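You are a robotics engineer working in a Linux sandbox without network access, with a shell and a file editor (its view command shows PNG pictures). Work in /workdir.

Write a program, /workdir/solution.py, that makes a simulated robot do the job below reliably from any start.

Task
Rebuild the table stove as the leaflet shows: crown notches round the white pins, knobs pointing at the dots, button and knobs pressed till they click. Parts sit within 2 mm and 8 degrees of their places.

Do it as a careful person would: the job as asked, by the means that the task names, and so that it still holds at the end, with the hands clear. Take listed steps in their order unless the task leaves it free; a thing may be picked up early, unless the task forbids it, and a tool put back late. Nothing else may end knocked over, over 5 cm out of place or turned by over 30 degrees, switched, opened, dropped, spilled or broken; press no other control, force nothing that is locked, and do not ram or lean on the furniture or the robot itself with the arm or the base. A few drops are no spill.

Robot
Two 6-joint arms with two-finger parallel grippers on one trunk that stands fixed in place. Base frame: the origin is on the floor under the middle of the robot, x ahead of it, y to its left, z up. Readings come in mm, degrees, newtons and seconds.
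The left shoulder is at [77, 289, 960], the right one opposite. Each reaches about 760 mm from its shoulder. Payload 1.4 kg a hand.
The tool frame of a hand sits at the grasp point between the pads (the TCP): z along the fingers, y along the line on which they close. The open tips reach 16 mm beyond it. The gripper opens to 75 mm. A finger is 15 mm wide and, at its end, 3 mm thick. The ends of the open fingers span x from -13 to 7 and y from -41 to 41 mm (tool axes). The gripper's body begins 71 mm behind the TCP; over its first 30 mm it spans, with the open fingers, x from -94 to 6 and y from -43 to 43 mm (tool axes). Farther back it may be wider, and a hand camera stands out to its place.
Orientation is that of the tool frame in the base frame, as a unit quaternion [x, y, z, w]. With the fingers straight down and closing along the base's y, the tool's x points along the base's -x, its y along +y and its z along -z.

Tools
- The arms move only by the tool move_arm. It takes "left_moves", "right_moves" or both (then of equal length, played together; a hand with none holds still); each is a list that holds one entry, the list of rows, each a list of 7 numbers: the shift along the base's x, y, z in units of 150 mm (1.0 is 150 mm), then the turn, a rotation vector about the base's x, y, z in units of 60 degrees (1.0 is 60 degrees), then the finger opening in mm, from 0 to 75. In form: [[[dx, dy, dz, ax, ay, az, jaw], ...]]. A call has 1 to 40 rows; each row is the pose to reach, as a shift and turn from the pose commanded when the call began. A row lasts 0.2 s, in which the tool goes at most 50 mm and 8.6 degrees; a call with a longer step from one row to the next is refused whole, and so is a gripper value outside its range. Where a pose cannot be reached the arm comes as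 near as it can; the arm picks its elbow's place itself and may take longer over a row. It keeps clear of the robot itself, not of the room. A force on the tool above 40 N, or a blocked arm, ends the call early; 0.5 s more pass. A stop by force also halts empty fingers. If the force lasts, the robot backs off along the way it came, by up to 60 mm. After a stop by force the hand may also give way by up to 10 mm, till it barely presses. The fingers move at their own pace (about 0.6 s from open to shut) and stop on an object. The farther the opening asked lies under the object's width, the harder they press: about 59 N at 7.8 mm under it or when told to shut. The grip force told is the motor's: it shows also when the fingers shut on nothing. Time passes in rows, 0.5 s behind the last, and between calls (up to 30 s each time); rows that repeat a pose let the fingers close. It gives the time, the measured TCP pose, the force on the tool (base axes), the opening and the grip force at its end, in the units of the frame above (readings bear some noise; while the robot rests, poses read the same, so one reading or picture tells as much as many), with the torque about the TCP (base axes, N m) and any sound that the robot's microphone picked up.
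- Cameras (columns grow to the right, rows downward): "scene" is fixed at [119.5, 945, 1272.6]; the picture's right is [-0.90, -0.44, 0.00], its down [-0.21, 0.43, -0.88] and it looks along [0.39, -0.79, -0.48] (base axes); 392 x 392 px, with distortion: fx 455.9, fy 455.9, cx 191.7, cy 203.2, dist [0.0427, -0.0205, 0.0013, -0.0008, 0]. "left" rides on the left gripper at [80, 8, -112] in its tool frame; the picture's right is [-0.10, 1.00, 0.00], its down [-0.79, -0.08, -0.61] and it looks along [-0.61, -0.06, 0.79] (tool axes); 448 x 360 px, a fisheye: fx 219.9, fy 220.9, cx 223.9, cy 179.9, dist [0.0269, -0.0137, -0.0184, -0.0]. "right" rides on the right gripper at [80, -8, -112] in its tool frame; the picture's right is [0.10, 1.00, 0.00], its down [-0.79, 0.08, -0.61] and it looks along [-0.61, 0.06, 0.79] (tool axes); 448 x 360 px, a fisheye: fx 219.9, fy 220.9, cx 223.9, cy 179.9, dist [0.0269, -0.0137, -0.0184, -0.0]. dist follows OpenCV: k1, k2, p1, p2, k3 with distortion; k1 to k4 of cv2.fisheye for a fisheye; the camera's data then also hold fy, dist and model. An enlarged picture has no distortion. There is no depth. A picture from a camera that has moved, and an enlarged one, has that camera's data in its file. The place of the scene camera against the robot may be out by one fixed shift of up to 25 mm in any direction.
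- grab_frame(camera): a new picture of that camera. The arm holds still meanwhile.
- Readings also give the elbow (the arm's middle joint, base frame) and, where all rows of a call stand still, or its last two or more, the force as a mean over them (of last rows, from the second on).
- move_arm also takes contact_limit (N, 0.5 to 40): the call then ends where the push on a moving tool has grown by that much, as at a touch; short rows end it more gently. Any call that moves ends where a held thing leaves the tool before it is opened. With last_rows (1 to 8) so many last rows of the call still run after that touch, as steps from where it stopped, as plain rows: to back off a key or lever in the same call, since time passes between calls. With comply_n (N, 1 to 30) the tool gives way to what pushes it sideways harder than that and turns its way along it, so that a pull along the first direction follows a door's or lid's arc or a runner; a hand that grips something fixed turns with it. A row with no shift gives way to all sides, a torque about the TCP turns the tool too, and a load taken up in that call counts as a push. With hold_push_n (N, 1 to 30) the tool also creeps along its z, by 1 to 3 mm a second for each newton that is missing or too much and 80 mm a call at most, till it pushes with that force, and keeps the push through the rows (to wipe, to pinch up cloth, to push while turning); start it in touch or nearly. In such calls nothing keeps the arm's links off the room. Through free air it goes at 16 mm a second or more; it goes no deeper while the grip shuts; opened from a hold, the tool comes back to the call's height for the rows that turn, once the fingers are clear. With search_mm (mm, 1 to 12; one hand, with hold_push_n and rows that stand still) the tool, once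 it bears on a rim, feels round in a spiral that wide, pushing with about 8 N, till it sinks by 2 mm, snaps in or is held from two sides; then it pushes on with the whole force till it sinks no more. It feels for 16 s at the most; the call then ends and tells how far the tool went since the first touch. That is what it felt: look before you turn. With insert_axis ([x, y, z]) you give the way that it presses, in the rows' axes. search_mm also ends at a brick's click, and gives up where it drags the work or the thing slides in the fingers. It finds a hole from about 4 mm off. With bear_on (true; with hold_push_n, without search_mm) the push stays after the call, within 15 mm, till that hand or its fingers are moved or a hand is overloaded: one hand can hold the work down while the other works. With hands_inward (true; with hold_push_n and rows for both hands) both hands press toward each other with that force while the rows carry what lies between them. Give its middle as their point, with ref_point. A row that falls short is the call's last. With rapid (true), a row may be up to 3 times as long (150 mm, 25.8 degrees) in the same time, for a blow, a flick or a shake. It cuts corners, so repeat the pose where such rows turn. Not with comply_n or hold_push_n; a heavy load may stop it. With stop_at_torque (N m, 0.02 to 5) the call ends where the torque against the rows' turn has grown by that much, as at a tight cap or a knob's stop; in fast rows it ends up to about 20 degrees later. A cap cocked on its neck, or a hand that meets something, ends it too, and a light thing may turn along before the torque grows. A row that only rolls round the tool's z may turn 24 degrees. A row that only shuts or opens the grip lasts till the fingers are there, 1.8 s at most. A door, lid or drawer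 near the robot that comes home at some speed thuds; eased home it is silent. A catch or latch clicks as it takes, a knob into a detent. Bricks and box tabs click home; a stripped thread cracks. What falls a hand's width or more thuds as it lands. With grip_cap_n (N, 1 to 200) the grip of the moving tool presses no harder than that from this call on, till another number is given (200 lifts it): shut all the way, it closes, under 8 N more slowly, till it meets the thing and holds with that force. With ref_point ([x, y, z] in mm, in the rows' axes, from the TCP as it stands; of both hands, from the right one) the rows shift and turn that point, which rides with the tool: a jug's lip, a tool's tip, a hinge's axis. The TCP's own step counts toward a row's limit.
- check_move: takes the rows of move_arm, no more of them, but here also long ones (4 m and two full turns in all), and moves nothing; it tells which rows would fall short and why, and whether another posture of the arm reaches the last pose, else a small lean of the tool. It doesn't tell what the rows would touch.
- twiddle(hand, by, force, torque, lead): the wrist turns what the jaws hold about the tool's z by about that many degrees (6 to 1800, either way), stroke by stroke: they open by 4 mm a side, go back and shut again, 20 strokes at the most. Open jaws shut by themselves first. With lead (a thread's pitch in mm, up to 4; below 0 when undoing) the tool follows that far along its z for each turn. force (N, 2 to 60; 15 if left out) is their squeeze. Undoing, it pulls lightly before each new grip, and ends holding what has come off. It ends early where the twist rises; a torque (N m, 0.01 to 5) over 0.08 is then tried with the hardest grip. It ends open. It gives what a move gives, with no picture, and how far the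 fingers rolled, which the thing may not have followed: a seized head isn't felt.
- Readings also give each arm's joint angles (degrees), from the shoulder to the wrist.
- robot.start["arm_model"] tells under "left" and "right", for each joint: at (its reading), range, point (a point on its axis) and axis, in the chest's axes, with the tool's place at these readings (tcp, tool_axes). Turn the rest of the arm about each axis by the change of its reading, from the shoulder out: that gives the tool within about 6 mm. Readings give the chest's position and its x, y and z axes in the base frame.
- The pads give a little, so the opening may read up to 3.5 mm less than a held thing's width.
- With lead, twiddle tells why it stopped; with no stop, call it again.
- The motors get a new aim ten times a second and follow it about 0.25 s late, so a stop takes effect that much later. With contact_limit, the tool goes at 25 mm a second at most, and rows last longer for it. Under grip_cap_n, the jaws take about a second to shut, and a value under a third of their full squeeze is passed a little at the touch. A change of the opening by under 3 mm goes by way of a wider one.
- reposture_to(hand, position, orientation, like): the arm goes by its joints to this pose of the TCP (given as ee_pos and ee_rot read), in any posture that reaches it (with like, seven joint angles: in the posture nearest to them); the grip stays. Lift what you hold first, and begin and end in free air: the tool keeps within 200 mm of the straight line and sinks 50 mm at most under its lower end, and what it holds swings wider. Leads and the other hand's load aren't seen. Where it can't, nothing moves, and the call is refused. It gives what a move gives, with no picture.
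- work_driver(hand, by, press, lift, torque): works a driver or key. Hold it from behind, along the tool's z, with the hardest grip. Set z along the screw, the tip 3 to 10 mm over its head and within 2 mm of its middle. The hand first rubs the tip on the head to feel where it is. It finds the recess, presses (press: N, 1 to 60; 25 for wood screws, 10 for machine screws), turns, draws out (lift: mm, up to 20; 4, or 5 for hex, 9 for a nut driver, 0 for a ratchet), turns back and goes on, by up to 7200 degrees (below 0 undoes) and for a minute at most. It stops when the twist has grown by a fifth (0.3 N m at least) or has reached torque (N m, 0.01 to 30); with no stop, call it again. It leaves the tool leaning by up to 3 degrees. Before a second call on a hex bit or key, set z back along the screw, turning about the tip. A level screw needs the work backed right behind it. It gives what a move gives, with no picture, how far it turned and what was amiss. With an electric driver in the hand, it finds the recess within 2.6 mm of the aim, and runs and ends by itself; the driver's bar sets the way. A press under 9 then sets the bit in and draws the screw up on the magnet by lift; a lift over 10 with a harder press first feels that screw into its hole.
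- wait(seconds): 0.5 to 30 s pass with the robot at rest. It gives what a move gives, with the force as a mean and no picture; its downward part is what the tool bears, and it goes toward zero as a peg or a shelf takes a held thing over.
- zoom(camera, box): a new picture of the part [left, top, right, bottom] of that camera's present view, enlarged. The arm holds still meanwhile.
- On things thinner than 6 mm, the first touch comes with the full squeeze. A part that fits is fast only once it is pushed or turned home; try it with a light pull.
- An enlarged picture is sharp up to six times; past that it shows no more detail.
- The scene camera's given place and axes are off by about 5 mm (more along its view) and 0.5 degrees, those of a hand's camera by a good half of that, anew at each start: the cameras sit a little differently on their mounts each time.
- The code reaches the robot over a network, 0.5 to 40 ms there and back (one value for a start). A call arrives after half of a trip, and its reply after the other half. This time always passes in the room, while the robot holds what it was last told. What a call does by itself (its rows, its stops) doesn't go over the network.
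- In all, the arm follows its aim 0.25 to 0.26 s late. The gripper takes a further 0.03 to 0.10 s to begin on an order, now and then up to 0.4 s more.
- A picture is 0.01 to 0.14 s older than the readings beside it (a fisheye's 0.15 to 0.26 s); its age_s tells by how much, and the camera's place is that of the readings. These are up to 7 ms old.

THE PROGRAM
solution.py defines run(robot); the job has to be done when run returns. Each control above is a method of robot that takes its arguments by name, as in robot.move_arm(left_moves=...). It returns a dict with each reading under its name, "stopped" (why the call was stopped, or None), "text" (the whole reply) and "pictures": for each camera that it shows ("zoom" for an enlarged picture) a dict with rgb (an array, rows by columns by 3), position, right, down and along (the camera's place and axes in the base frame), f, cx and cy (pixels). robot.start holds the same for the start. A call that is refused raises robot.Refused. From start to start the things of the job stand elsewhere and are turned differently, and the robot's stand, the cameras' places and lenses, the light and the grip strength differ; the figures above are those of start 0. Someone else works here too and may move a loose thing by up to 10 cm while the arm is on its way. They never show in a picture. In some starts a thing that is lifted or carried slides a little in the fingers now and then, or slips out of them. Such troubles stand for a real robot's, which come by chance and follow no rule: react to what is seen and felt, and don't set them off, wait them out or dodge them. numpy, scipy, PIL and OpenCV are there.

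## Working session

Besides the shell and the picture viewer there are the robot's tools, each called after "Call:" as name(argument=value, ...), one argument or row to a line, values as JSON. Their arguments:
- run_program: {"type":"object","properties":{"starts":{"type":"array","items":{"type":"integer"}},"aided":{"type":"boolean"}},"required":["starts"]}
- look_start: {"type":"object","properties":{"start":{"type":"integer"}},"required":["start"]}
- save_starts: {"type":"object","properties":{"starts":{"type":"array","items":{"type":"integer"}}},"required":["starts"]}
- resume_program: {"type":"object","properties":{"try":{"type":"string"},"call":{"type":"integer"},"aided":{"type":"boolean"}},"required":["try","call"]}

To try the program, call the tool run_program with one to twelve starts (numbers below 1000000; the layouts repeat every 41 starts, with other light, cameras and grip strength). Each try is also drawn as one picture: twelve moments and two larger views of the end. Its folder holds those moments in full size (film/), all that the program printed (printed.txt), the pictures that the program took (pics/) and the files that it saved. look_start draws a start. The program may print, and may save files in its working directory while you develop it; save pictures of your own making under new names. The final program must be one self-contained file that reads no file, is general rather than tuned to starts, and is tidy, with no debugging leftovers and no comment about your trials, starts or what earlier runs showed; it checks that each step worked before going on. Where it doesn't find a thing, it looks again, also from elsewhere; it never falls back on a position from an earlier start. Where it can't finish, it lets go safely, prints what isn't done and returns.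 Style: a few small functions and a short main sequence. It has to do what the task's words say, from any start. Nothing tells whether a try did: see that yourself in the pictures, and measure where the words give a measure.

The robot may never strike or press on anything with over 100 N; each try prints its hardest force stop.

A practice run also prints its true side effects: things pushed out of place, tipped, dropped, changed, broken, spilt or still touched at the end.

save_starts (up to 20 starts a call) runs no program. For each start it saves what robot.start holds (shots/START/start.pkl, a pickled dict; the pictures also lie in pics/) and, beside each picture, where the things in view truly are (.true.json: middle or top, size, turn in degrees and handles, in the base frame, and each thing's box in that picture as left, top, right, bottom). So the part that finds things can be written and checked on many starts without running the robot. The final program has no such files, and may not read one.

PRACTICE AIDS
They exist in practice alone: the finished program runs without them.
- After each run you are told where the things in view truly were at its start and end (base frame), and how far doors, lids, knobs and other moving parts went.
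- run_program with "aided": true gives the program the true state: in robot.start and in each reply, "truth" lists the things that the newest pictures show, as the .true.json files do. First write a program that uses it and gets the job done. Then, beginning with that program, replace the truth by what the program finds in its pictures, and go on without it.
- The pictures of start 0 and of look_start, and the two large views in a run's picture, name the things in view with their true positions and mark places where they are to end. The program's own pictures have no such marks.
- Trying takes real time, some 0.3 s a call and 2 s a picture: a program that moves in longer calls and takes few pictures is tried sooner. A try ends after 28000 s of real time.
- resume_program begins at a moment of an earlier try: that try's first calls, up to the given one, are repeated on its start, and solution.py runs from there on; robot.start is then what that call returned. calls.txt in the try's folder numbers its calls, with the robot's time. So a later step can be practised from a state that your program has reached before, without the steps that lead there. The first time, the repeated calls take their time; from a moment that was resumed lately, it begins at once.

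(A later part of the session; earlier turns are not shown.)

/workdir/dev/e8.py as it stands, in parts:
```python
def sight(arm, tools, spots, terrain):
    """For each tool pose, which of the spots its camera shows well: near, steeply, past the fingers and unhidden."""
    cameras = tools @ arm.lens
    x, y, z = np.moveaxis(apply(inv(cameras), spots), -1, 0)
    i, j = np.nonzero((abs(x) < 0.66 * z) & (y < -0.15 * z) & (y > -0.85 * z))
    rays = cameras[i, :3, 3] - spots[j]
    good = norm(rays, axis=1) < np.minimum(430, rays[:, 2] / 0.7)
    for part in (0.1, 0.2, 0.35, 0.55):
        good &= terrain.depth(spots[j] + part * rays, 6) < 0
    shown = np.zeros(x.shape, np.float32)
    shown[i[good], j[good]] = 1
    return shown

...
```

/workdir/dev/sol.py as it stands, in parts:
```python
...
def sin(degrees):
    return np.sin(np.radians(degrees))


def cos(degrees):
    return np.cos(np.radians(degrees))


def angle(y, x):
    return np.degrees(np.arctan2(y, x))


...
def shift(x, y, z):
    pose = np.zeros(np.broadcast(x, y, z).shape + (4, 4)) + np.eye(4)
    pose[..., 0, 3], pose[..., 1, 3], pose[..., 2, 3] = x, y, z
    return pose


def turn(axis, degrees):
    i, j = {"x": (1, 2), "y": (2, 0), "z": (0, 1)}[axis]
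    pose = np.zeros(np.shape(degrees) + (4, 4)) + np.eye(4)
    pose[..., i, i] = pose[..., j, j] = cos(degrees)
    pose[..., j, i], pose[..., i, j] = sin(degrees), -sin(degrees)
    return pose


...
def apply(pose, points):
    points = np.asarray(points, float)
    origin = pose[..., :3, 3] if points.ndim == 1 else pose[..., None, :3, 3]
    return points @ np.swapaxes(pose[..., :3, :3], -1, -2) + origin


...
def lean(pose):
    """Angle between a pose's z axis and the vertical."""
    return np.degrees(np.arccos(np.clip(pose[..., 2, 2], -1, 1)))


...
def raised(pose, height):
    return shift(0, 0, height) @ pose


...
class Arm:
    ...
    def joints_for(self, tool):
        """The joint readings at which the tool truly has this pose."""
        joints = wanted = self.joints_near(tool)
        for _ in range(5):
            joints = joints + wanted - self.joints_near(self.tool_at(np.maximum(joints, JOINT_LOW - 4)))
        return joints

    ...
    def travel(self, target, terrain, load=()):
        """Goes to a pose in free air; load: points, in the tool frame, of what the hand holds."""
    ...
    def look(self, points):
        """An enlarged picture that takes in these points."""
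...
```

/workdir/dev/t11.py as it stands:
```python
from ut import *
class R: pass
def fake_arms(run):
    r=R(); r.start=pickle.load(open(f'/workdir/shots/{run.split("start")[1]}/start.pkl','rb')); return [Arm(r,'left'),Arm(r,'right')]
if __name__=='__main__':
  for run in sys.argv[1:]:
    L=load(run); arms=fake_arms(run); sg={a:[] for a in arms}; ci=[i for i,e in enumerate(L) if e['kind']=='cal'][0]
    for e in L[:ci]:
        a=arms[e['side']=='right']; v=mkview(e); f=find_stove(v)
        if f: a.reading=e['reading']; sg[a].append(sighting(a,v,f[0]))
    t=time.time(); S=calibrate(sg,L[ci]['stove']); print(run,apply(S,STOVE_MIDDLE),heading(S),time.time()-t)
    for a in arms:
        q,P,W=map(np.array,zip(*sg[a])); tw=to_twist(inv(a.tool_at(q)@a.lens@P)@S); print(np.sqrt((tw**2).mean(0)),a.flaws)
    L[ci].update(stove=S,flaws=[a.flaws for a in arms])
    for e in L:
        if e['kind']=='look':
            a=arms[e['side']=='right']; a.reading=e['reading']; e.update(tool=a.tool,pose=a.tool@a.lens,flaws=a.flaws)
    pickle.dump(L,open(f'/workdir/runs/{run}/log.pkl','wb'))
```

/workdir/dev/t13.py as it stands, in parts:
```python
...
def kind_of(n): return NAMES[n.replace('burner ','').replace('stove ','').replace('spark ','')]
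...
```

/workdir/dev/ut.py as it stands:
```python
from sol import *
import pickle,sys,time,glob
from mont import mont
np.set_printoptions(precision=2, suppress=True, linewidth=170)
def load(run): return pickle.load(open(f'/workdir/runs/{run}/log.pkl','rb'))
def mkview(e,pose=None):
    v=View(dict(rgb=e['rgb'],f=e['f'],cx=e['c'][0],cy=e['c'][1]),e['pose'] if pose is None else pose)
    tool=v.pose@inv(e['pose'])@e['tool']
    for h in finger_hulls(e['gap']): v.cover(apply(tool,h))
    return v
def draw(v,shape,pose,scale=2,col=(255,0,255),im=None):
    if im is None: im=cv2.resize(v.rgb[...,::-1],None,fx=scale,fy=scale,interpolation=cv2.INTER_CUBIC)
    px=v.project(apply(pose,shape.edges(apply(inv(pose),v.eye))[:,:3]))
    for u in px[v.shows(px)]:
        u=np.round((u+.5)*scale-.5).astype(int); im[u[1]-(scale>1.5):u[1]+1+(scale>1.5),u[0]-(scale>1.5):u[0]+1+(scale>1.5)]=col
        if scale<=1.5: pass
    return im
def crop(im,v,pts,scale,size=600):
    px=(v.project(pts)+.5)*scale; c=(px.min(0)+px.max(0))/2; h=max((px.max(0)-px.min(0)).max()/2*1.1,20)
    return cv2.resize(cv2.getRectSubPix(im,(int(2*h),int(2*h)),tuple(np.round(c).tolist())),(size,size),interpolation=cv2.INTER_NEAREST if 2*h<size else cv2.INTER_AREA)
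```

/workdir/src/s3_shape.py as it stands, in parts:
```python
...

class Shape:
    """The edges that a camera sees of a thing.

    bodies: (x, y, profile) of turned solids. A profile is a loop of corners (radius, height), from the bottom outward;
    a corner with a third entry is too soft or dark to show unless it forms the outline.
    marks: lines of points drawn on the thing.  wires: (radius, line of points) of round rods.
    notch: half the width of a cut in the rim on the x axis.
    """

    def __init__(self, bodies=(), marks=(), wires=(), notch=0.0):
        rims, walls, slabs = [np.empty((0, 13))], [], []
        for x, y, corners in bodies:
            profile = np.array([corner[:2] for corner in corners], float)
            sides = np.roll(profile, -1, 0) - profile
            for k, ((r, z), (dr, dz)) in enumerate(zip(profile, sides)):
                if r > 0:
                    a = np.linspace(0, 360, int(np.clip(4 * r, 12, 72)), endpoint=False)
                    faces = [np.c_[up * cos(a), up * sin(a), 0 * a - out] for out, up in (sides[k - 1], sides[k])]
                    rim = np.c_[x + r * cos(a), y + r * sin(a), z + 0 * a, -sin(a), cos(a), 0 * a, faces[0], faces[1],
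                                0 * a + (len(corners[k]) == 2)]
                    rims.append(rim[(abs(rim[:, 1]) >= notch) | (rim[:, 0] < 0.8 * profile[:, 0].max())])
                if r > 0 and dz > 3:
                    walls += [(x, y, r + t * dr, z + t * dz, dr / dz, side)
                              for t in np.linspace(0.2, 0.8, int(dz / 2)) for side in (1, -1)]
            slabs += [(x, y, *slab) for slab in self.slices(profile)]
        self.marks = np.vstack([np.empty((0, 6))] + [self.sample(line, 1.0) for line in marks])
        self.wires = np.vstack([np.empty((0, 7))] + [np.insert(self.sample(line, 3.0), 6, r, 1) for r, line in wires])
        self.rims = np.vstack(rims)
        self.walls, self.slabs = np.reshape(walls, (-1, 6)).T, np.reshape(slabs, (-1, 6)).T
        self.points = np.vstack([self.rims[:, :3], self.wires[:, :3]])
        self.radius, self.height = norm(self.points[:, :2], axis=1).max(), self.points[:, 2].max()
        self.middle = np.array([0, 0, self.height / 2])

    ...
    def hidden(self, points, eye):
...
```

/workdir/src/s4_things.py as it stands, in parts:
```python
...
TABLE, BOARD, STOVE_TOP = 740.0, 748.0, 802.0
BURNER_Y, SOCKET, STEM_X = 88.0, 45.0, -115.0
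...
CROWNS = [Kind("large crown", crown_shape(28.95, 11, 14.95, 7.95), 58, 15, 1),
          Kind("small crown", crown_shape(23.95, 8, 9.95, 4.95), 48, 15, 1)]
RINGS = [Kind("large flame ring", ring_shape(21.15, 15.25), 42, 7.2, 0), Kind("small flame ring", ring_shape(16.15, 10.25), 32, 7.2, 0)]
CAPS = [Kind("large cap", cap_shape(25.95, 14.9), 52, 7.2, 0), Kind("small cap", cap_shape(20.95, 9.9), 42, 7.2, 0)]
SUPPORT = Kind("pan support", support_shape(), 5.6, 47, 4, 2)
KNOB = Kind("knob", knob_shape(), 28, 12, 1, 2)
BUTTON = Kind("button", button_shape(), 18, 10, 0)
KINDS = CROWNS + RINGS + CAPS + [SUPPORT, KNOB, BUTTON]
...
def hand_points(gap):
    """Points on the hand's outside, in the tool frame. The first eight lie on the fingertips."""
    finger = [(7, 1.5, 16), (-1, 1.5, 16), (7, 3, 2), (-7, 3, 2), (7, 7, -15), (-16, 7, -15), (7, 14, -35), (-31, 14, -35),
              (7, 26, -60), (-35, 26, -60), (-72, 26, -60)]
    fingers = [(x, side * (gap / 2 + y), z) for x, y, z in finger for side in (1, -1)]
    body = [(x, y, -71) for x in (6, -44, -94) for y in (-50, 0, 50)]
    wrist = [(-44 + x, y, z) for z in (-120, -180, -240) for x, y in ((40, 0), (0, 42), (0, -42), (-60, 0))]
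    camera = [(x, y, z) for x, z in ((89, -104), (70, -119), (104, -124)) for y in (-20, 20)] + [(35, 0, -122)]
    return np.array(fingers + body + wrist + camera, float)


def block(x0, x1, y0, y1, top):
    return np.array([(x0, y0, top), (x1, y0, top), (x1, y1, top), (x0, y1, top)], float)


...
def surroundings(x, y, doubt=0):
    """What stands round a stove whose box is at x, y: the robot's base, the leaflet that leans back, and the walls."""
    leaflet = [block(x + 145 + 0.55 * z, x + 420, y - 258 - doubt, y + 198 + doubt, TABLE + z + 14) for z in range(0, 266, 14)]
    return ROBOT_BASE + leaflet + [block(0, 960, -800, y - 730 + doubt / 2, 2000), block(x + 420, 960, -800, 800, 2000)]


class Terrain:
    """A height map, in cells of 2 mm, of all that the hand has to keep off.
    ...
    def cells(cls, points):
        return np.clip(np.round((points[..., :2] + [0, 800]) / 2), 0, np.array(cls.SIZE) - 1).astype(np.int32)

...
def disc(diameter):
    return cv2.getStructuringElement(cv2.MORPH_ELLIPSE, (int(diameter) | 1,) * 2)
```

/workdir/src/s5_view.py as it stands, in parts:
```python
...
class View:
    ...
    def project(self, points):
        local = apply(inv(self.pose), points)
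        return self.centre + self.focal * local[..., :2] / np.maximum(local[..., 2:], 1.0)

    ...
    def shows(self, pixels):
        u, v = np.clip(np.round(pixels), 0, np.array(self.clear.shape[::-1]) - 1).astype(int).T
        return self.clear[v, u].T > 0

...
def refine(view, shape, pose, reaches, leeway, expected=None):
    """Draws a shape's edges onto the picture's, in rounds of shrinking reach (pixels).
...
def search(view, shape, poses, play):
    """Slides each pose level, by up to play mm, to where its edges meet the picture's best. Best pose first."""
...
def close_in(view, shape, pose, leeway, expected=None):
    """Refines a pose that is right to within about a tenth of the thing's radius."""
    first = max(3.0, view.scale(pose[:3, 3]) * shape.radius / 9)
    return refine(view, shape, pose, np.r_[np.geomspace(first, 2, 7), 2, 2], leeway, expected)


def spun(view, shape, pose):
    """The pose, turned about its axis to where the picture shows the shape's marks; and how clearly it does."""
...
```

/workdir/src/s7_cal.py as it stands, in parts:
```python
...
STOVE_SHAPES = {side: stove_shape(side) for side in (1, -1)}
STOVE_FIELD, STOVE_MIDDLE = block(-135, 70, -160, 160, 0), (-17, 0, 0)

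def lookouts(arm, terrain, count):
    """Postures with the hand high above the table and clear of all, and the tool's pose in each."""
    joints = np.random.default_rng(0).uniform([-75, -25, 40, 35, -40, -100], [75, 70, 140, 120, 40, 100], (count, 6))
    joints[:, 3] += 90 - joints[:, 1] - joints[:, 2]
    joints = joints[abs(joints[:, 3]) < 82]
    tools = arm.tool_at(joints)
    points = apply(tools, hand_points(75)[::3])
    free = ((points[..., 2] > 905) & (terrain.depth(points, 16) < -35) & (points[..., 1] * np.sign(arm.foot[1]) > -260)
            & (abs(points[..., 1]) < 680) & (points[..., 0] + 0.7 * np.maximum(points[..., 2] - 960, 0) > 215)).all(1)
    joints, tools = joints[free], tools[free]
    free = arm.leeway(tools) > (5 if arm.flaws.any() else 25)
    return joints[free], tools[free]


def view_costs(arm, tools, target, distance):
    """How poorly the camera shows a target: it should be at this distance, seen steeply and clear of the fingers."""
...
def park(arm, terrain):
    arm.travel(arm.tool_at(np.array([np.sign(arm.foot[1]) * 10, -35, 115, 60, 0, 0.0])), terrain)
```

View /workdir/v/m.png

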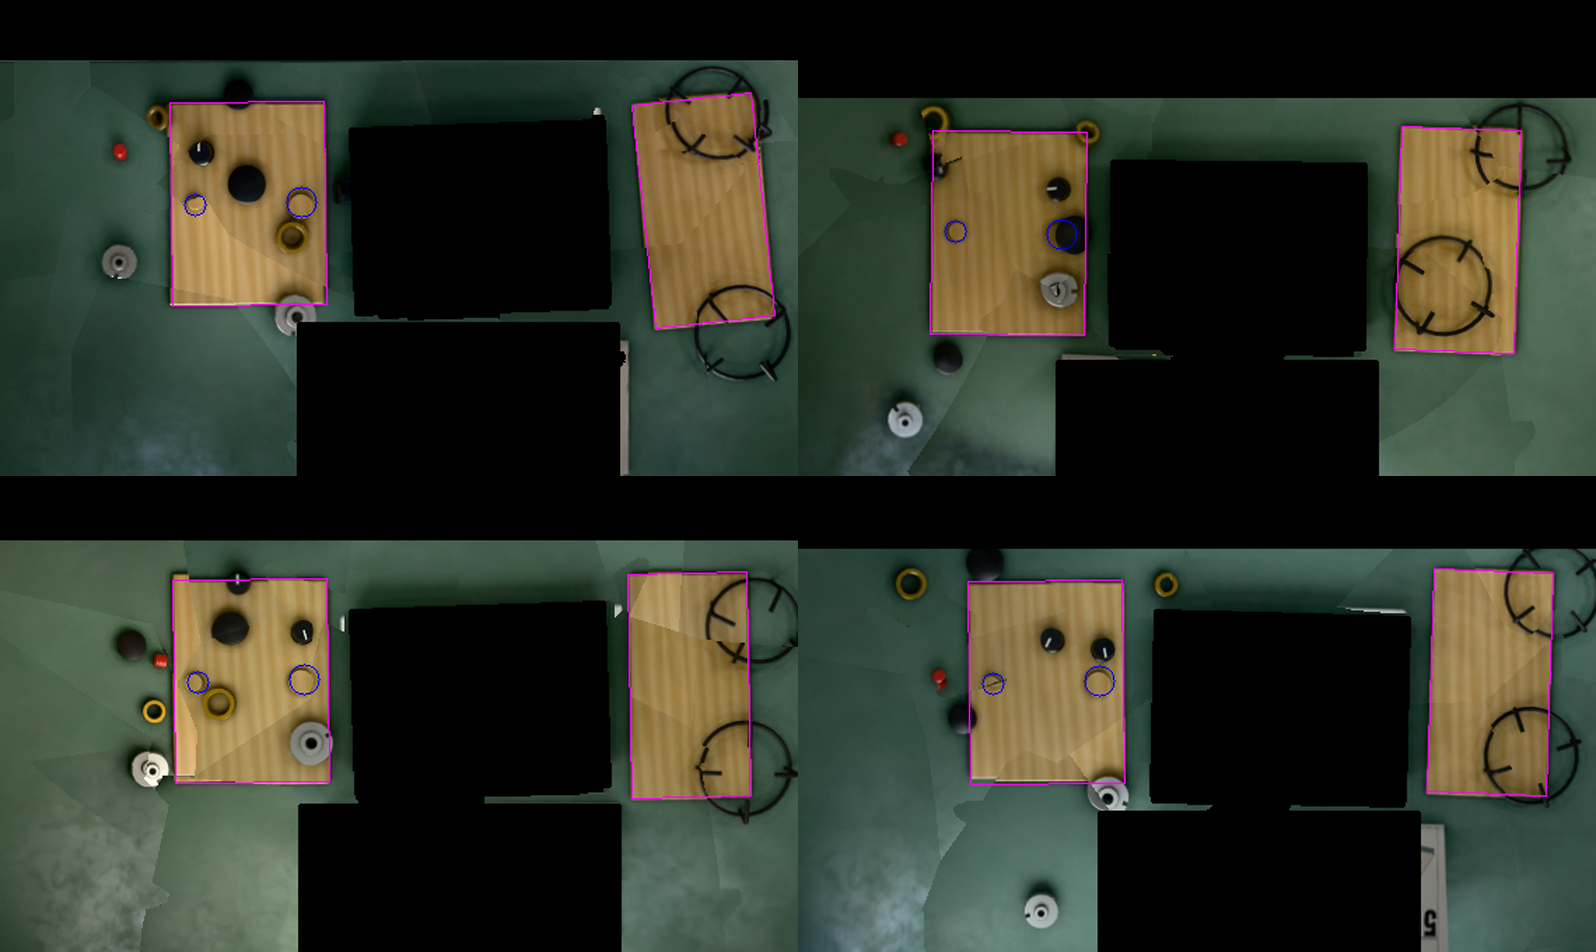

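```bash
cd /workdir
python3 - <<'E'
s=open('src/s3_shape.py').read()
s=s.replace('''        rims, walls, slabs = [np.empty((0, 13))], [], []
''','''        rims, walls, slabs = [np.empty((0, 13))], [], []
        self.hulls = [np.array(line) + [0, 0, r] for r, line in wires]
''')
s=s.replace('''                if r > 0 and dz > 3:''','''                self.hulls.append(np.vstack([circle(x, y, z, r), circle(x, y, z + dz, r + dr)]))
                if r > 0 and dz > 3:''')
s=s.replace('''class Shape:''','''def circle(x, y, z, radius):
    around = np.arange(0, 360, 22.5)
    return np.c_[x + radius * cos(around), y + radius * sin(around), z + 0 * around]


class Shape:''')
s=s.rstrip()+'''


class Assembly:
    """The edges of several things, each a shape and a pose, as far as they lie within span of a middle."""
    radius = 25.0

    def __init__(self, members, middle, span):
        self.members, self.middle, self.span = members, middle, span

    def edges(self, eye):
        edges = [shape.edges(apply(inv(pose), eye)) for shape, pose in self.members]
        edges = np.vstack([np.c_[apply(pose, own[:, :3]), own[:, 3:] @ pose[:3, :3].T] for own, (_, pose) in zip(edges, self.members)])
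        edges = edges[norm(edges[:, :2] - self.middle[:2], axis=1) < self.span]
        for shape, pose in self.members:
            edges = edges[~shape.hidden(apply(inv(pose), edges[:, :3]), apply(inv(pose), eye))]
        return edges


'''
open('src/s3_shape.py','w').write(s)
s=open('src/s4_things.py').read()
s=s.replace('''    finger = [(7, 1.5, 16), (-1, 1.5, 16), (7, 3, 2),''','''    finger = [(7, 1.5, 16), (3, 1.5, 16), (-1, 1.5, 16), (-4, 2, 9), (7, 2, 9), (7, 3, 2),''').replace(" The first eight lie on the fingertips."," The first fourteen lie on the fingertips.")
open('src/s4_things.py','w').write(s)
E
cat > src/s8_bench.py <<'E'


# ---------------------------------------------------------------- what stands where

@dataclass(eq=False)
class Seat:
    kind: Kind
    pose: np.ndarray    # in the stove's frame
    depth: float        # how far the part sinks from its first touch


@dataclass(eq=False)
class Part:
    kind: Kind
    pose: np.ndarray
    seat: Seat = None


class Bench:
    """All that is known of the table. Only one arm works at a time; the other is parked."""

    def __init__(self, arms, stove, large_side):
        self.arms, self.stove, self.large_side = arms, stove, large_side
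        self.home = apply(stove, STOVE_MIDDLE)
        self.boards, self.pegs, self.parts, self.mishaps, self.working = [], [], [], [], None
        self.lookouts = {arm: lookouts(arm, self.terrain(), 20000) for arm in arms}

    def seats(self):
        """The seats in the leaflet's order; within a step the farthest comes first."""
        burners = self.large_side * BURNER_Y, -self.large_side * BURNER_Y
        steps = [[Seat(kind, shift(0, y, height), depth) for kind, y in zip(kinds, burners)]
                 for kinds, height, depth in ((CROWNS, 1.2, 13), (RINGS, 22.2, 5), (CAPS, 27.4, 5.5), ([SUPPORT] * 2, 0.3, 6))]
        steps.append([Seat(kind, shift(STEM_X, y, 1), 10) for kind, y in ((BUTTON, 0), (KNOB, BURNER_Y), (KNOB, -BURNER_Y))])
        return [seat for step in steps for seat in sorted(step, key=lambda seat: -(self.stove @ seat.pose)[0, 3])]

    def loose(self, kind):
        return [part for part in self.parts if part.kind is kind and not part.seat]

    def missing(self):
        return [kind for kind in KINDS if sum(part.kind is kind for part in self.parts) < kind.count]

    def built(self):
        """Shape and pose, in the stove's frame, of the stove and of all that is fitted to it."""
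        return [(STOVE_SHAPES[self.large_side], np.eye(4))] + [(part.kind.shape, part.seat.pose) for part in self.parts if part.seat]

    def ground(self):
        """The heights of the flat tops on which a part can lie."""
        return Terrain(self.boards + [apply(self.stove, STOVE_BOX)]).heights

    def terrain(self, without=None, floor=TABLE):
        things = [(shape, self.stove @ pose) for shape, pose in self.built()]
        things += [(part.kind.shape, part.pose) for part in self.parts if not part.seat and part is not without]
        hulls = [apply(pose, hull) for shape, pose in things for hull in shape.hulls]
        return Terrain(hulls + self.pegs + surroundings(*self.home[:2]), np.maximum(self.ground(), floor))

    def use(self, arm):
        if self.working not in (None, arm):
            park(self.working, self.terrain(floor=830))
        self.working = arm


# ---------------------------------------------------------------- finding the parts

RADII = (9, 12, 16, 21, 26, 64)


def sight(arm, tools, spots, terrain):
    """For each tool pose, which of the spots its camera shows well: near, steeply, past the fingers and unhidden."""
    cameras = tools @ arm.lens
    x, y, z = np.moveaxis(apply(inv(cameras), spots), -1, 0)
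    i, j = np.nonzero((abs(x) < 0.66 * z) & (y < -0.15 * z) & (y > -0.85 * z))
    eyes = cameras[i, :3, 3]
    good = (norm(eyes - spots[j], axis=1) < np.minimum(430, (eyes - spots[j])[:, 2] / 0.7)) & unhidden(spots[j], eyes, terrain)
    shown = np.zeros(x.shape, np.float32)
    shown[i[good], j[good]] = 1
    return shown


def unhidden(spots, eye, terrain):
    return np.all([terrain.depth(spots + part * (eye - spots), 2) < 0 for part in (0, 0.05, 0.1, 0.17, 0.27, 0.4, 0.6)], 0)


def flatten(view, places, terrain):
    """The picture's colours at the cells of the map, and which cells it shows."""
    pixels = view.project(places).astype(np.float32)
    shown = cv2.remap(view.clear, pixels, None, cv2.INTER_NEAREST) > 0
    shown[shown] = unhidden(places[shown] + [0, 0, 1], view.eye, terrain)
    return cv2.remap(view.tones, pixels, None, cv2.INTER_LINEAR, borderMode=cv2.BORDER_REPLICATE), shown


def cell_offsets(count):
    """The cells round a middle one, in mm, as complex numbers."""
    return 2 * (np.arange(-count, count + 1)[:, None] + 1j * np.arange(-count, count + 1))


def roundness(tones, shown):
    """For each of the radii, how much of a circle of edges there is round each cell."""
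    dx, dy = (cv2.Sobel(tones, -1, *order) / (8 * np.sqrt(tones + 8)) for order in ((0, 1), (1, 0)))
    edges = np.square(dx + 1j * dy).sum(2) * shown
    edges /= abs(edges) + 0.25
    layers = []
    for radius in RADII:
        z = cell_offsets(int(0.6 * radius) + 3)
        ring = np.exp(2j * np.angle(z) - 0.5 * ((abs(z) - radius) / min(1 + 0.08 * radius, 3.5)) ** 2)
        layers.append((cv2.filter2D(edges.real, -1, ring.real) + cv2.filter2D(edges.imag, -1, ring.imag)) / abs(ring).sum())
    return np.array(layers)


def scan(bench, area):
    """Photographs an area of the map from above, with postures that vary from call to call."""
    terrain, places = bench.terrain(), Terrain.places(bench.ground() + 12)
    spots = places[::15, ::15][area[::15, ::15]]
    spots, views = spots[terrain.depth(spots, 6) < 0], []
    for arm in sorted(bench.arms, key=lambda arm: arm is not bench.working):
        chosen = RANDOM.permutation(len(bench.lookouts[arm][0]))[:4000]
        joints, tools = (array[chosen] for array in bench.lookouts[arm])
        shown = sight(arm, tools, spots, terrain)
        wanted = np.where((spots[:, 1] * arm.foot[1] > 0) | (arm is not bench.working and bool(views)), 1, 0.1)
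        while (shown @ wanted).max() >= min(4, 0.1 * len(spots) + 1):
            best = (shown @ wanted * (1 - abs(joints - arm.joints).max(1) / 600)).argmax()
            bench.use(arm)
            arm.travel(tools[best], bench.terrain(floor=830))
            views.append(arm.look(np.vstack([spots[shown[best] > 0] + corner for corner in block(-30, 30, -30, 30, 0)])))
            left = shown[best] == 0
            spots, shown, wanted = spots[left], shown[:, left], wanted[left]
    return views


def find_boards(bench, views):
    """Puts the two wooden boards, with the pegs of the wider one, on the map."""
    wood, nearness = np.zeros((2,) + Terrain.SIZE, np.float32)
    terrain, places, z = bench.terrain(), Terrain.places(BOARD), cell_offsets(100)
    for view in views:
        tones, shown = flatten(view, places, terrain)
        near = shown * (view.eye[2] - BOARD) / norm(places - view.eye, axis=2) ** 2
        redness = np.clip(25 * (tones[..., 0] - tones[..., 1]) / (tones[..., 0] + tones[..., 1] + 10), -1, 1)
        wood, nearness = np.where(near > nearness, redness, wood), np.maximum(near, nearness)
    for x, y, pegs in ((145, 110, ((76, 19), (-76, 14))), (160, 85, ())):
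        matches = []
        for yaw in range(-14, 15):
            turned = z * np.exp(-1j * np.radians(yaw))
            outside = np.maximum(abs(turned.real) - x, abs(turned.imag) - y)
            match = cv2.filter2D(wood, -1, np.clip(-outside / 2, -1, 1) * (abs(outside) < 24), borderType=cv2.BORDER_CONSTANT)
            matches.append((match.max(), shift(*places.reshape(-1, 3)[match.argmax()]) @ turn("z", yaw)))
        pose = max(matches, key=lambda match: match[0])[1]
        bench.boards.append(apply(pose, block(-x, x, -y, y, 0)))
        bench.pegs += [apply(pose, circle(0, offset, 7.5, radius)) for offset, radius in pegs]
        cv2.fillConvexPoly(wood, Terrain.cells(bench.boards[-1])[:, ::-1].copy(), 0)


def attitudes(kind):
    """The ways in which a part may lie, each with its middle over the origin and its lowest point at no height."""
    tilts = [(0, 1), (8, 6)] if kind is SUPPORT else [(0, 1), (11, 6), (21, 11), (31, 15)] + [(90, 24)] * (kind in (KNOB, BUTTON))
    poses = np.array([turn("z", way) @ turn("y", tilt) @ turn("z", spin - way) for tilt, count in tilts
                      for way in np.arange(count) * 360 / count for spin in np.arange(0, 90 if kind is SUPPORT else 1, 7.5)])
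    x, y, _ = apply(poses, kind.shape.middle).T
    return shift(-x, -y, -apply(poses, kind.shape.points)[..., 2].min(1)) @ poses


def best_fit(view, kind, poses, play, tries=8):
    """The best fit of a part that lies within play of one of these poses."""
    fits = []
    for pose in search(view, kind.shape, poses, play)[:tries]:
        fits.append(close_in(view, kind.shape, pose, (6, 6, 8, 6, 6, 4)))
        if fits[-1].score > 0.78:
            break
    fit = max(fits, key=lambda fit: fit.score)
    if len(kind.shape.marks):
        fit = refine(view, kind.shape, spun(view, kind.shape, fit.pose)[0], (5, 4, 3, 2, 2), (5,) * 6)
    return fit


def identify(bench, view, spot, kinds):
    """The new part, of one of these kinds, that a picture shows near a spot on the ground; or None."""
    found = []
    for kind in kinds:
        fit = best_fit(view, kind, shift(*spot) @ attitudes(kind), 24)
        middle, lowest = apply(fit.pose, kind.shape.middle), apply(fit.pose, kind.shape.points)[:, 2].min()
        free = all(norm(apply(part.pose, part.kind.shape.middle) - middle) > 20 for part in bench.parts)
        if fit.score > 0.42 and fit.seen > 0.6 and abs(lowest - spot[2]) < 14 and free:
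            evidence = (fit.score - 0.35) * len(kind.shape.edges(apply(inv(fit.pose), view.eye))) ** 0.5
            found.append((evidence, Part(kind, fit.pose)))
    return max(found, key=lambda entry: entry[0], default=(0, None))[1]


def close_up(bench, spot, radius, avoid=()):
    """A picture of a spot from above, if possible not from near the eyes to avoid."""
    options, terrain = [], bench.terrain()
    for arm in bench.arms:
        joints, tools = bench.lookouts[arm]
        eyes = (tools @ arm.lens)[:, :3, 3]
        costs = view_costs(arm, tools, spot, 250) + abs(joints - arm.joints).max(1) / 30 + 3 * (arm is not bench.working)
        costs += 20 * ~unhidden(spot + [0, 0, 25], eyes, terrain) + sum(8 * np.exp(-(norm(eyes - eye, axis=1) / 100) ** 2) for eye in avoid)
        options.append((costs.min(), arm, tools[costs.argmin()]))
    _, arm, tool = min(options, key=lambda option: option[0])
    bench.use(arm)
    arm.travel(tool, bench.terrain(floor=830))
    return arm.look(np.vstack([circle(*spot + [0, 0, z], radius) for z in (0, 0.5 * radius)]))


def gather(bench, views, area):
    """Takes a closer look at the roundest things in these pictures, till no part is missing."""
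    ground, terrain = bench.ground(), bench.terrain()
    places = Terrain.places(ground)
    rounds = np.max([np.zeros((len(RADII),) + Terrain.SIZE)] + [roundness(*flatten(view, places + [0, 0, 14], terrain)) for view in views], 0)
    rounds *= area * np.where(terrain.heights > ground + 1, 0.6, 1)
    looked = np.zeros(Terrain.SIZE, bool)
    for _ in range(30):
        sizes = [k for k, radius in enumerate(RADII) if any((kind is SUPPORT) == (radius > 40) for kind in bench.missing())]
        taken = bench.terrain().widened[6] > terrain.widened[6]
        merits = rounds[sizes] * ~looked * ~taken
        if not sizes or merits.max() < 0.33:
            return
        size, i, j = np.unravel_index(merits.argmax(), merits.shape)
        large = RADII[sizes[size]] > 40
        spot = places[i, j]
        part = identify(bench, close_up(bench, spot, 95 if large else 48), spot, [kind for kind in bench.missing() if (kind is SUPPORT) == large])
        bench.parts += [part] if part else []
        looked |= norm(places[..., :2] - spot[:2], axis=2) < 18


def table_area(bench, middle=None):
    """The cells in which a part may lie: on the table and within reach, and near the middle if one is given."""
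    places = Terrain.places(0)
    x, y, _ = np.moveaxis(places, -1, 0)
    area = (x > bench.home[0] - 260) & (y < 730) & (np.hypot(x - 60, abs(y) - 300) < 750)
    return area if middle is None else area & (np.hypot(x - middle[0], y - middle[1]) < 150)


def survey(bench):
    area = table_area(bench) & (bench.ground() < STOVE_TOP)
    views = scan(bench, area)
    find_boards(bench, views)
    gather(bench, views, area)


def look_again(bench, middle):
    """Searches for what is missing: first round the middle, if one is given, and then all over the table."""
    for area in [table_area(bench, middle)] * (middle is not None) + [table_area(bench)]:
        if bench.missing():
            gather(bench, scan(bench, area), area)
E
cat > src/s9a_plan.py <<'E'


# ---------------------------------------------------------------- choosing grips and stops

AZIMUTHS = np.arange(5, 360, 10)
NEVER = 1000.0


@dataclass
class Leg:
    """One carry of a part: to its seat, or to a stop from which it can be gripped better."""
    cost: float
    arm: Arm
    part: Part
    grip: np.ndarray    # the tool's pose in the part's frame
    goal: np.ndarray
    final: bool


def grips(kind):
    """Tool poses in a part's frame, by azimuth and by variant: the tilt and, for a support, the corner that is held."""
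    tilts = [-45, -35, -25, -15, -7, 0, 7, 15, 22, 29, 35, 40, 45, 50, 55]
    tilts += [sign * tilt for sign in (1, -1) for tilt in (62, 75, 90, 105, 120)] * (kind in (KNOB, BUTTON))
    offsets, tilts = np.reshape(np.meshgrid([60, -60] if kind is SUPPORT else [0], tilts), (2, -1))
    return turn("z", AZIMUTHS[:, None]) @ shift(offsets, 0, kind.waist) @ turn("y", 180 - tilts) @ shift(-3, 0, -12)


def opening(kind):
    return kind.width + (16 if kind is SUPPORT else 10)


def hover(kind):
    return 80 if kind is SUPPORT else 55


def clearance_costs(bench, kind, tools, terrain):
    """How near the hand comes to other things in these poses, how far it leans, and whether it has failed there."""
    tips = apply(tools, np.vstack([hand_points(gap)[:14] for gap in (kind.width, opening(kind))]))
    rest = apply(tools, hand_points(opening(kind))[14:])
    costs = np.square(2 * np.clip(terrain.depth(tips, 2).max(-1) + 1.5, 0, None)) + 0.4 * np.clip(terrain.depth(tips, 6).max(-1), 0, 5)
    costs += np.square(np.clip(terrain.depth(rest, 6).max(-1) + 6, 0, None)) + 0.1 * np.clip(terrain.depth(rest, 16).max(-1) + 15, 0, 30)
    costs += np.square((180 - lean(tools)) / 35) + 2 * np.square(lean(tools @ turn("y", 148)) / 75) ** 2
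    for tool in bench.mishaps:
        costs += 5 * np.exp(-np.square((tools - tool)[..., :3, :] / [0.5, 0.5, 0.5, 30]).sum((-1, -2)))
    return np.where(costs < 40, costs, NEVER)


def reach_costs(arm, kind, tools):
    leeway = np.minimum(arm.leeway(tools), arm.leeway(raised(tools, hover(kind))))
    return np.where(leeway > 1.5, 6 * np.exp(-np.maximum(leeway, 0) / 5), NEVER)


def grip_costs(bench, kind, pose, terrain):
    """What each grip costs on a part at this pose, by arm, by a turn of the part in steps of 10 degrees, and by grip."""
    tools = pose @ grips(kind)
    costs = clearance_costs(bench, kind, tools, terrain) + np.array([reach_costs(arm, kind, tools) for arm in bench.arms])
    costs = np.stack([np.roll(costs, -steps, 1) for steps in range(36)], 1).astype(np.float32)
    return costs + NEVER * (kind is SUPPORT and AZIMUTHS[:, None] % 90 != 45)


def free_spots(bench, kind, terrain):
    """Some places, well apart, where the ground is flat and clear for a part."""
    ground, room = bench.ground(), disc(kind.shape.radius + 9)
    flat = cv2.dilate(terrain.heights, room) - cv2.erode(ground, room) < 1
    places = Terrain.places(ground)[::10, ::10][flat[::10, ::10]]
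    places = places[(places[:, 0] > bench.boards[0][:, 0].min()) & (places[:, 0] < 620) & (places[:, 1] > -380) & (places[:, 1] < 560)]
    spots = []
    for place in sorted(places, key=lambda place: np.hypot(place[0] - 330, place[1])):
        if all(norm(place - spot) > 38 + 0.12 * abs(place[1]) for spot in spots):
            spots.append(place)
    return spots[:40]


def resting(bench, part):
    """A part's pose with the small error of its height taken out."""
    points = apply(part.pose, part.kind.shape.points)
    sunk = (bench.ground()[tuple(Terrain.cells(points).T)] - points[:, 2]).max()
    return raised(part.pose, sunk) if abs(sunk) < 5 and lean(part.pose) < 3 else part.pose


def plan(bench, part, seat):
    """The first leg of the cheapest way to bring a part to its seat."""
    kind, terrain = part.kind, bench.terrain(without=part)
    start = grip_costs(bench, kind, resting(bench, part), terrain)[:, :1]

    def leg(goal, costs, final=False):
        k, steps, *grip = np.unravel_index((start + costs).argmin(), costs.shape)
        return Leg((start + costs).min(), bench.arms[k], part, grips(kind)[tuple(grip)], goal @ turn("z", 10 * steps), final)

    def onward(costs, end):
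        return costs + 3 + (costs + end).min((0, 2, 3), keepdims=True)

    seated = grip_costs(bench, kind, bench.stove @ seat.pose, terrain)
    seated += NEVER * (np.arange(36) * kind.turns % 36 > 0)[:, None, None]
    lying = lean(part.pose) > 50
    legs = [] if lying else [leg(bench.stove @ seat.pose, seated, True)]
    if lying or legs[0].cost > start.min() + seated.min() + 4:
        stops = [(shift(*spot), grip_costs(bench, kind, shift(*spot), terrain)) for spot in free_spots(bench, kind, terrain)]
        legs += [leg(pose, onward(costs, seated.min(1, keepdims=True))) for pose, costs in stops]
        if lying and stops:
            upright = np.min([costs.min((1, 2), keepdims=True) for _, costs in stops], 0) + seated.min() + 5
            turned = [raised(pose, kind.width / 2) @ turn("z", yaw) @ turn("y", 90) @ shift(*-kind.shape.middle)
                      for pose, _ in stops[:12] for yaw in range(0, 360, 45)]
            legs += [leg(pose, onward(grip_costs(bench, kind, pose, terrain), upright)) for pose in turned]
    return min(legs, key=lambda leg: leg.cost, default=Leg(NEVER, None, part, None, None, False))
E
python3 - <<'E'
s=open('/workdir/src/s7_cal.py').read()
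s=s.replace("STOVE_FIELD, STOVE_MIDDLE = block(-135, 70, -160, 160, 0), (-17, 0, 0)","STOVE_FIELD, STOVE_BOX, STOVE_MIDDLE = block(-135, 70, -160, 160, 0), block(-147, 113, -180, 180, 0), (-17, 0, 0)\nRANDOM = np.random.default_rng(0)")
s=s.replace("np.random.default_rng(0).uniform","RANDOM.uniform")
s=s.replace("[np.sign(arm.foot[1]) * 10, -35,","[30 if arm.side == \"left\" else -10, -35,")
open('/workdir/src/s7_cal.py','w').write(s)
E
dev/build.sh; cd dev; cat > t17.py <<'E'
# offline planning on the true layouts
from ut import *
from t13 import kind_of
from t11 import fake_arms
TR=pickle.load(open('truths.pkl','rb'))
def fake_bench(s):
    T=TR[s]; arms=fake_arms(f'start{s}'); st=[t for t in T if t['name']=='table stove'][0]
    for a in arms: a.flaws[0]=1e-6
    S=shift(*st['centre'][:2],STOVE_TOP)@turn('z',st['yaw']+90)@shift(17,0,0); b=Bench(arms,S,1)
    bb=[t for t in T if t['name']=='burner board'] or [dict(centre=[st['centre'][0]-25,st['centre'][1]-326],yaw=-90)]
    sb=[t for t in T if t['name']=='support board'] or [dict(centre=[st['centre'][0]-15,st['centre'][1]+300],yaw=-90)]
    for t,x,y in ((bb[0],145,110),(sb[0],160,85)):
        P=shift(*t['centre'][:2],748)@turn('z',t['yaw']+90); b.boards.append(apply(P,block(-x,x,-y,y,0)))
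        if x==145: b.pegs=[apply(P,circle(0,o,7.5,r)) for o,r in ((76,19),(-76,14))]
    G=Terrain(b.boards+b.pegs)
    for t in T:
        if any(w in t['name'] for w in('board','table','leaflet')): continue
        k=kind_of(t['name']); ds=np.arange(0,360,10.); P=shift(*t['centre'])@turn('z',ds)@turn('y',t['tilt'])@turn('z',t['yaw']+90-ds)@shift(*-k.shape.middle)
        pts=apply(P,k.shape.points); d=(G.heights[tuple(np.moveaxis(G.cells(pts),-1,0))]-pts[...,2]); P=P[np.clip(d,0,None).sum(1).argmin()]
        if t['tilt']>60 and s==27: P=shift(*t['centre'])@turn('z',90)@turn('y',90)@shift(*-k.shape.middle)
        b.parts.append(Part(k,P))
    return b
if __name__=='__main__':
  for s in map(int,sys.argv[1:]):
    b=fake_bench(s); out=[]; t=time.time()
    for seat in b.seats():
        txt=seat.kind.name.split()[-1][:4]+':'
        if not b.loose(seat.kind): continue
        for n in range(5):
            leg=min((plan(b,p,seat) for p in b.loose(seat.kind)),key=lambda l:l.cost)
            if leg.cost>=NEVER: txt+='FAIL'; b.parts.remove(leg.part); break
            txt+='%s%d/%d'%(leg.arm.side[0].upper(),180-lean(leg.grip),leg.cost)+('' if leg.final else '>'); leg.part.pose=leg.goal
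            if leg.final: leg.part.seat=seat; break
        out.append(txt)
    print(s,' '.join(out),'%.0fs'%(time.time()-t),flush=True)
E
(python3 t17.py 0 1 2 3 4 5 6 7 > /tmp/a.txt 2>&1 &  python3 t17.py 18 19 23 27 30 26 13 11 > /tmp/b.txt 2>&1; wait); cat /tmp/a.txt /tmp/b.txt | cut -c1-260
```

```text
0 crow:R40/10>L24/1 crow:R40/6 ring:R14/5>L22/1 ring:R7/7>L29/4 cap:R14/6>L22/1 cap:FAIL supp:L22/1 supp:L35/4 butt:R6/3>L6/0 knob:L6/0 knob:R6/4>R24/1 5s
1 crow:R29/3 crow:R6/3>L0/0 ring:R29/3 ring:R0/3>L0/0 cap:R24/4 cap:L14/1 supp:L7/0 supp:L22/1 knob:L0/0 butt:R44/8>L6/0 knob:L7/0 5s
2 crow:R35/8>L7/0 crow:R14/4>L6/0 ring:R45/11>L7/0 ring:R0/4>L14/0 cap:R6/3>L6/0 cap:L6/0 supp:L7/1 supp:L40/6 butt:R6/3>L6/0 knob:L0/0 knob:L14/0 7s
3 crow:R15/1 crow:R54/12>L0/0 ring:R14/0 ring:R6/3>L0/0 cap:L15/1 cap:R6/3>L6/0 supp:L15/0 supp:L7/0 knob:R6/0 butt:R6/0 knob:L22/2 3s
4 crow:R22/6>L14/0 crow:R29/3 ring:R6/4>L24/1 ring:R29/3 cap:L14/1 cap:R29/5 supp:L14/1 supp:L29/2 butt:R22/1 knob:R6/4>L14/1 knob:R14/0 5s
5 crow:L15/1 crow:R29/3 ring:L6/1 ring:L0/0 cap:R29/12>L0/0 cap:L24/5 supp:L0/0 supp:L7/0 butt:R0/3>L0/0 knob:L0/0 knob:L0/0 4s
6 crow:R35/9>L24/1 crow:R40/6 ring:L24/2 ring:R40/6 cap:R54/23>L24/2 cap:L40/7 supp:L22/1 supp:L40/6 knob:R14/4>L14/0 butt:R14/4>L6/0 knob:R22/2 7s
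7 crow:R14/5>L7/0 crow:R6/4>L14/0 ring:R45/12>L15/1 ring:R50/10 cap:L14/1 cap:R6/5>L14/2 supp:L15/0 supp:L29/3 knob:L14/0 butt:R6/3>L6/0 knob:R14/1 6s
18 crow:R35/4 crow:R22/6>L6/1 ring:R35/3 ring:R14/4>L7/0 cap:L24/3 cap:FAIL supp:L15/0 supp:L22/2 knob:R6/7>L35/4 butt:R6/6>L29/3 knob:L29/3 6s
19 crow:R35/12>L35/4 crow:R40/6 ring:R6/8>L35/5 ring:R40/3 cap:R6/10>L35/6 cap:FAIL supp:L35/3 supp:L40/5 knob:L29/3 butt:R6/3>L6/0 knob:R0/3>L6/0 6s
23 crow:R35/7>L0/0 crow:R22/2 ring:L7/0 ring:R24/1 cap:R22/5>L0/1 cap:R22/2 supp:L7/0 supp:L45/7 knob:L14/0 butt:R6/3>L6/0 knob:L22/2 3s
27 crow:R29/3 crow:R29/6>L0/0 ring:R29/2 ring:L22/1 cap:L15/5 cap:L14/1 supp:L14/0 supp:L29/2 knob:R6/0 butt:R22/2 knob:L104/19>L44/8>L0/0 15s
30 crow:R6/4>L7/0 crow:L29/3 ring:L7/0 ring:R14/4>L6/0 cap:R50/14>L7/0 cap:L6/2 supp:L15/0 supp:L40/5 knob:L29/3 butt:L35/6 knob:L6/6>L24/3 8s
26 crow:R6/4>L7/0 crow:R45/12>L14/1 ring:R14/4>L14/0 ring:R29/1 cap:L0/3 cap:R29/3 supp:L7/0 supp:L15/1 butt:R24/1 knob:L14/1 knob:R0/0 5s
13 crow:R22/6>L14/1 crow:R50/9 ring:R24/5>L14/1 ring:L29/3 cap:R14/5>L22/1 cap:R45/5 supp:L15/1 supp:L45/7 butt:R6/3>L6/0 knob:L22/2 knob:R14/2 6s
11 crow:L15/3 crow:R0/3>L6/0 ring:R0/3>L0/0 ring:R35/4 cap:L0/3 cap:L24/1 supp:L7/0 supp:L22/1 butt:R6/3>L6/0 knob:L6/0 knob:L0/0 4s
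```

```bash
cd /workdir/dev; (python3 t17.py 8 9 10 12 14 15 16 17 > /tmp/a.txt 2>&1 &  python3 t17.py 20 21 22 24 25 28 29 > /tmp/b.txt 2>&1; wait); cat /tmp/a.txt /tmp/b.txt | grep -oE "^[0-9]+ |[a-z]{3,4}:[^ ]*(FAIL|/[1-9][0-9])[^ ]*" | tr '\n' ' '; echo; cat > t18.py <<'E'
from t17 import *
for s in (0,18,19,6):
    b=fake_bench(s)
    for p in b.parts:
        if p.kind in CAPS:
            T=p.pose@grips(p.kind); ter=b.terrain(without=p); a=b.arms[1]
            lw=np.minimum(a.leeway(T),a.leeway(raised(T,55))); cc=clearance_costs(b,p.kind,T,ter)
            if (np.where(lw>1.5,cc,1e3)).min()<12: continue
            print(s,p.kind.name,p.pose[:3,3],lean(p.pose).round(),'dist',np.hypot(p.pose[0,3]-60,p.pose[1,3]+300).round(),'stove',b.home)
            for j in range(10,15):
                k=lw[:,j].argmax(); pts=apply(T[k,j],hand_points(opening(p.kind))); d=ter.depth(pts,6)[14:]
                print('  beta',(180-lean(grips(p.kind)[0,j])).round(),'psi',AZIMUTHS[k],'lw',lw[k,j].round(1),a.joints_for(T[k,j]),'cc',cc[k,j].round(1),'worst',hand_points(50)[14+d.argmax()],d.max().round(1))
E
python3 t18.py
```

```text
8  9  10  12  14  crow:R54/15 15  16  17  20  crow:R45/14>L14/1 supp:L54/11 21  22  24  crow:R50/10 ring:FAIL 25  butt:FAIL 28  cap:R40/10>L15/1 29  
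0 small cap [ 747.  -171.   740.1] 0.0 dist 699.0 stove [561. 148. 802.]
  beta 35.0 psi 45 lw -15.2 [ 15.5   87.44 -42.44  93.19 -32.25 115.68] cc 1000.0 worst [ 104.   20. -124.] 107.2
  beta 40.0 psi 55 lw -15.2 [ 16.92  87.81 -42.44  89.05 -38.79 106.67] cc 1000.0 worst [  6.  50. -71.] 99.0
  beta 45.0 psi 55 lw -15.2 [ 18.03  88.5  -42.44  91.37 -43.31 109.47] cc 1000.0 worst [  7.  51. -60.] 126.6
  beta 50.0 psi 55 lw -15.2 [ 19.08  89.31 -42.44  94.16 -47.7  112.74] cc 1000.0 worst [  7.  51. -60.] 131.5
  beta 55.0 psi 155 lw 13.3 [ 9.94 79.45 42.26  3.36  3.32 -2.33] cc 1000.0 worst [ 104.  -20. -124.] 5.4
18 small cap [709.  -77.  740.1] 0.0 dist 686.0 stove [522. 185. 802.]
  beta 35.0 psi 35 lw -15.2 [ 23.76  87.49 -42.44  95.67 -31.1  120.5 ] cc 1000.0 worst [  7.  51. -60.] 132.0
  beta 40.0 psi 45 lw -15.2 [ 25.24  87.88 -42.44  92.32 -37.87 112.05] cc 1000.0 worst [  7.  32. -15.] 128.6
  beta 45.0 psi 45 lw -15.2 [ 26.34  88.61 -42.44  95.1  -42.16 115.11] cc 1000.0 worst [  7.  32. -15.] 130.4
  beta 50.0 psi 145 lw 9.0 [19.14 79.1  39.44 11.46 -0.87  0.73] cc 1000.0 worst [  7.  32. -15.] 20.4
  beta 55.0 psi 145 lw 23.3 [19.17 74.66 52.28 -1.93 -0.95  0.67] cc 1000.0 worst [  89.   20. -104.] 30.4
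19 small cap [ 747.  -183.   740.1] 0.0 dist 697.0 stove [554. 185. 802.]
  beta 35.0 psi 5 lw -15.2 [  6.71  87.61 -42.44  48.58  18.85 -29.18] cc 2.3 worst [  7.  32. -15.] -27.1
  beta 40.0 psi 5 lw -15.2 [  5.95  88.47 -42.44  43.28  21.66 -28.25] cc 3.4 worst [  7.  39. -35.] -11.5
  beta 45.0 psi 5 lw -15.2 [  5.2   89.57 -42.44  37.63  24.43 -27.02] cc 4.6 worst [  7.  39. -35.] -8.5
  beta 50.0 psi 335 lw -8.7 [ 9.42 86.39 21.67 19.18  1.21 -1.01] cc 5.9 worst [  89.  -20. -104.] -8.0
  beta 55.0 psi 335 lw 15.3 [ 9.39 78.47 44.31  2.23  1.32 -0.92] cc 1000.0 worst [ 104.  -20. -124.] 5.4
```

```bash
cd /workdir/dev; cat > t18.py <<'E'
from t17 import *
for s in range(31):
    b=fake_bench(s); L=[t for t in TR[s] if 'leaflet' in t['name']]
    far=[(p.kind.name,p.pose[:2,3].round(),round(float(lean(p.pose))),round(min(np.hypot(p.pose[0,3]-60,p.pose[1,3]+y) for y in (300,-300)))) for p in b.parts]
    far=[f for f in far if f[3]>665 or (s==24 and 'ring' in f[0]) or (s==25 and 'butt' in f[0])]
    if far: print(s,b.home[:2].round(),far)
print([(s,(np.array(t['centre'][:2])-[u for u in TR[s] if u['name']=='table stove'][0]['centre'][:2]).astype(int).tolist(),(np.array(t['centre'][:2])-([u for u in TR[s] if u['name']=='burner board'] or [t])[0]['centre'][:2]).astype(int).tolist(),t['yaw']) for s in range(31) for t in TR[s] if 'leaflet' in t['name']])
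E
python3 t18.py
```

```text
0 [561. 148.] [('small cap', array([ 747., -171.]), 0, 699)]
6 [565. 139.] [('pan support', array([706., 477.]), 0, 670)]
7 [504. 177.] [('small flame ring', array([ 723., -181.]), 0, 674)]
13 [557. 165.] [('small crown', array([ 720., -194.]), 0, 668)]
14 [443. 187.] [('small crown', array([ 735., -152.]), 0, 691)]
18 [522. 185.] [('small cap', array([709., -77.]), 0, 686)]
19 [554. 185.] [('small cap', array([ 747., -183.]), 0, 697)]
20 [499. 144.] [('small crown', array([ 727., -254.]), 0, 669)]
24 [578. 193.] [('large flame ring', array([ 707., -147.]), 21, 665), ('small crown', array([ 730., -268.]), 0, 671), ('small flame ring', array([ 541., -196.]), 0, 492)]
25 [600. 125.] [('button', array([ 471., -314.]), 0, 411)]
30 [509. 237.] [('small cap', array([708., -80.]), 0, 684)]
[(1, [251, -14], [277, 312], -90.0), (5, [272, -22], [295, 312], -87.0), (8, [262, -17], [296, 313], -90.0), (11, [247, -45], [272, 280], -90.0), (15, [302, -45], [295, 278], -93.0), (22, [270, -17], [295, 308], -88.0)]
```

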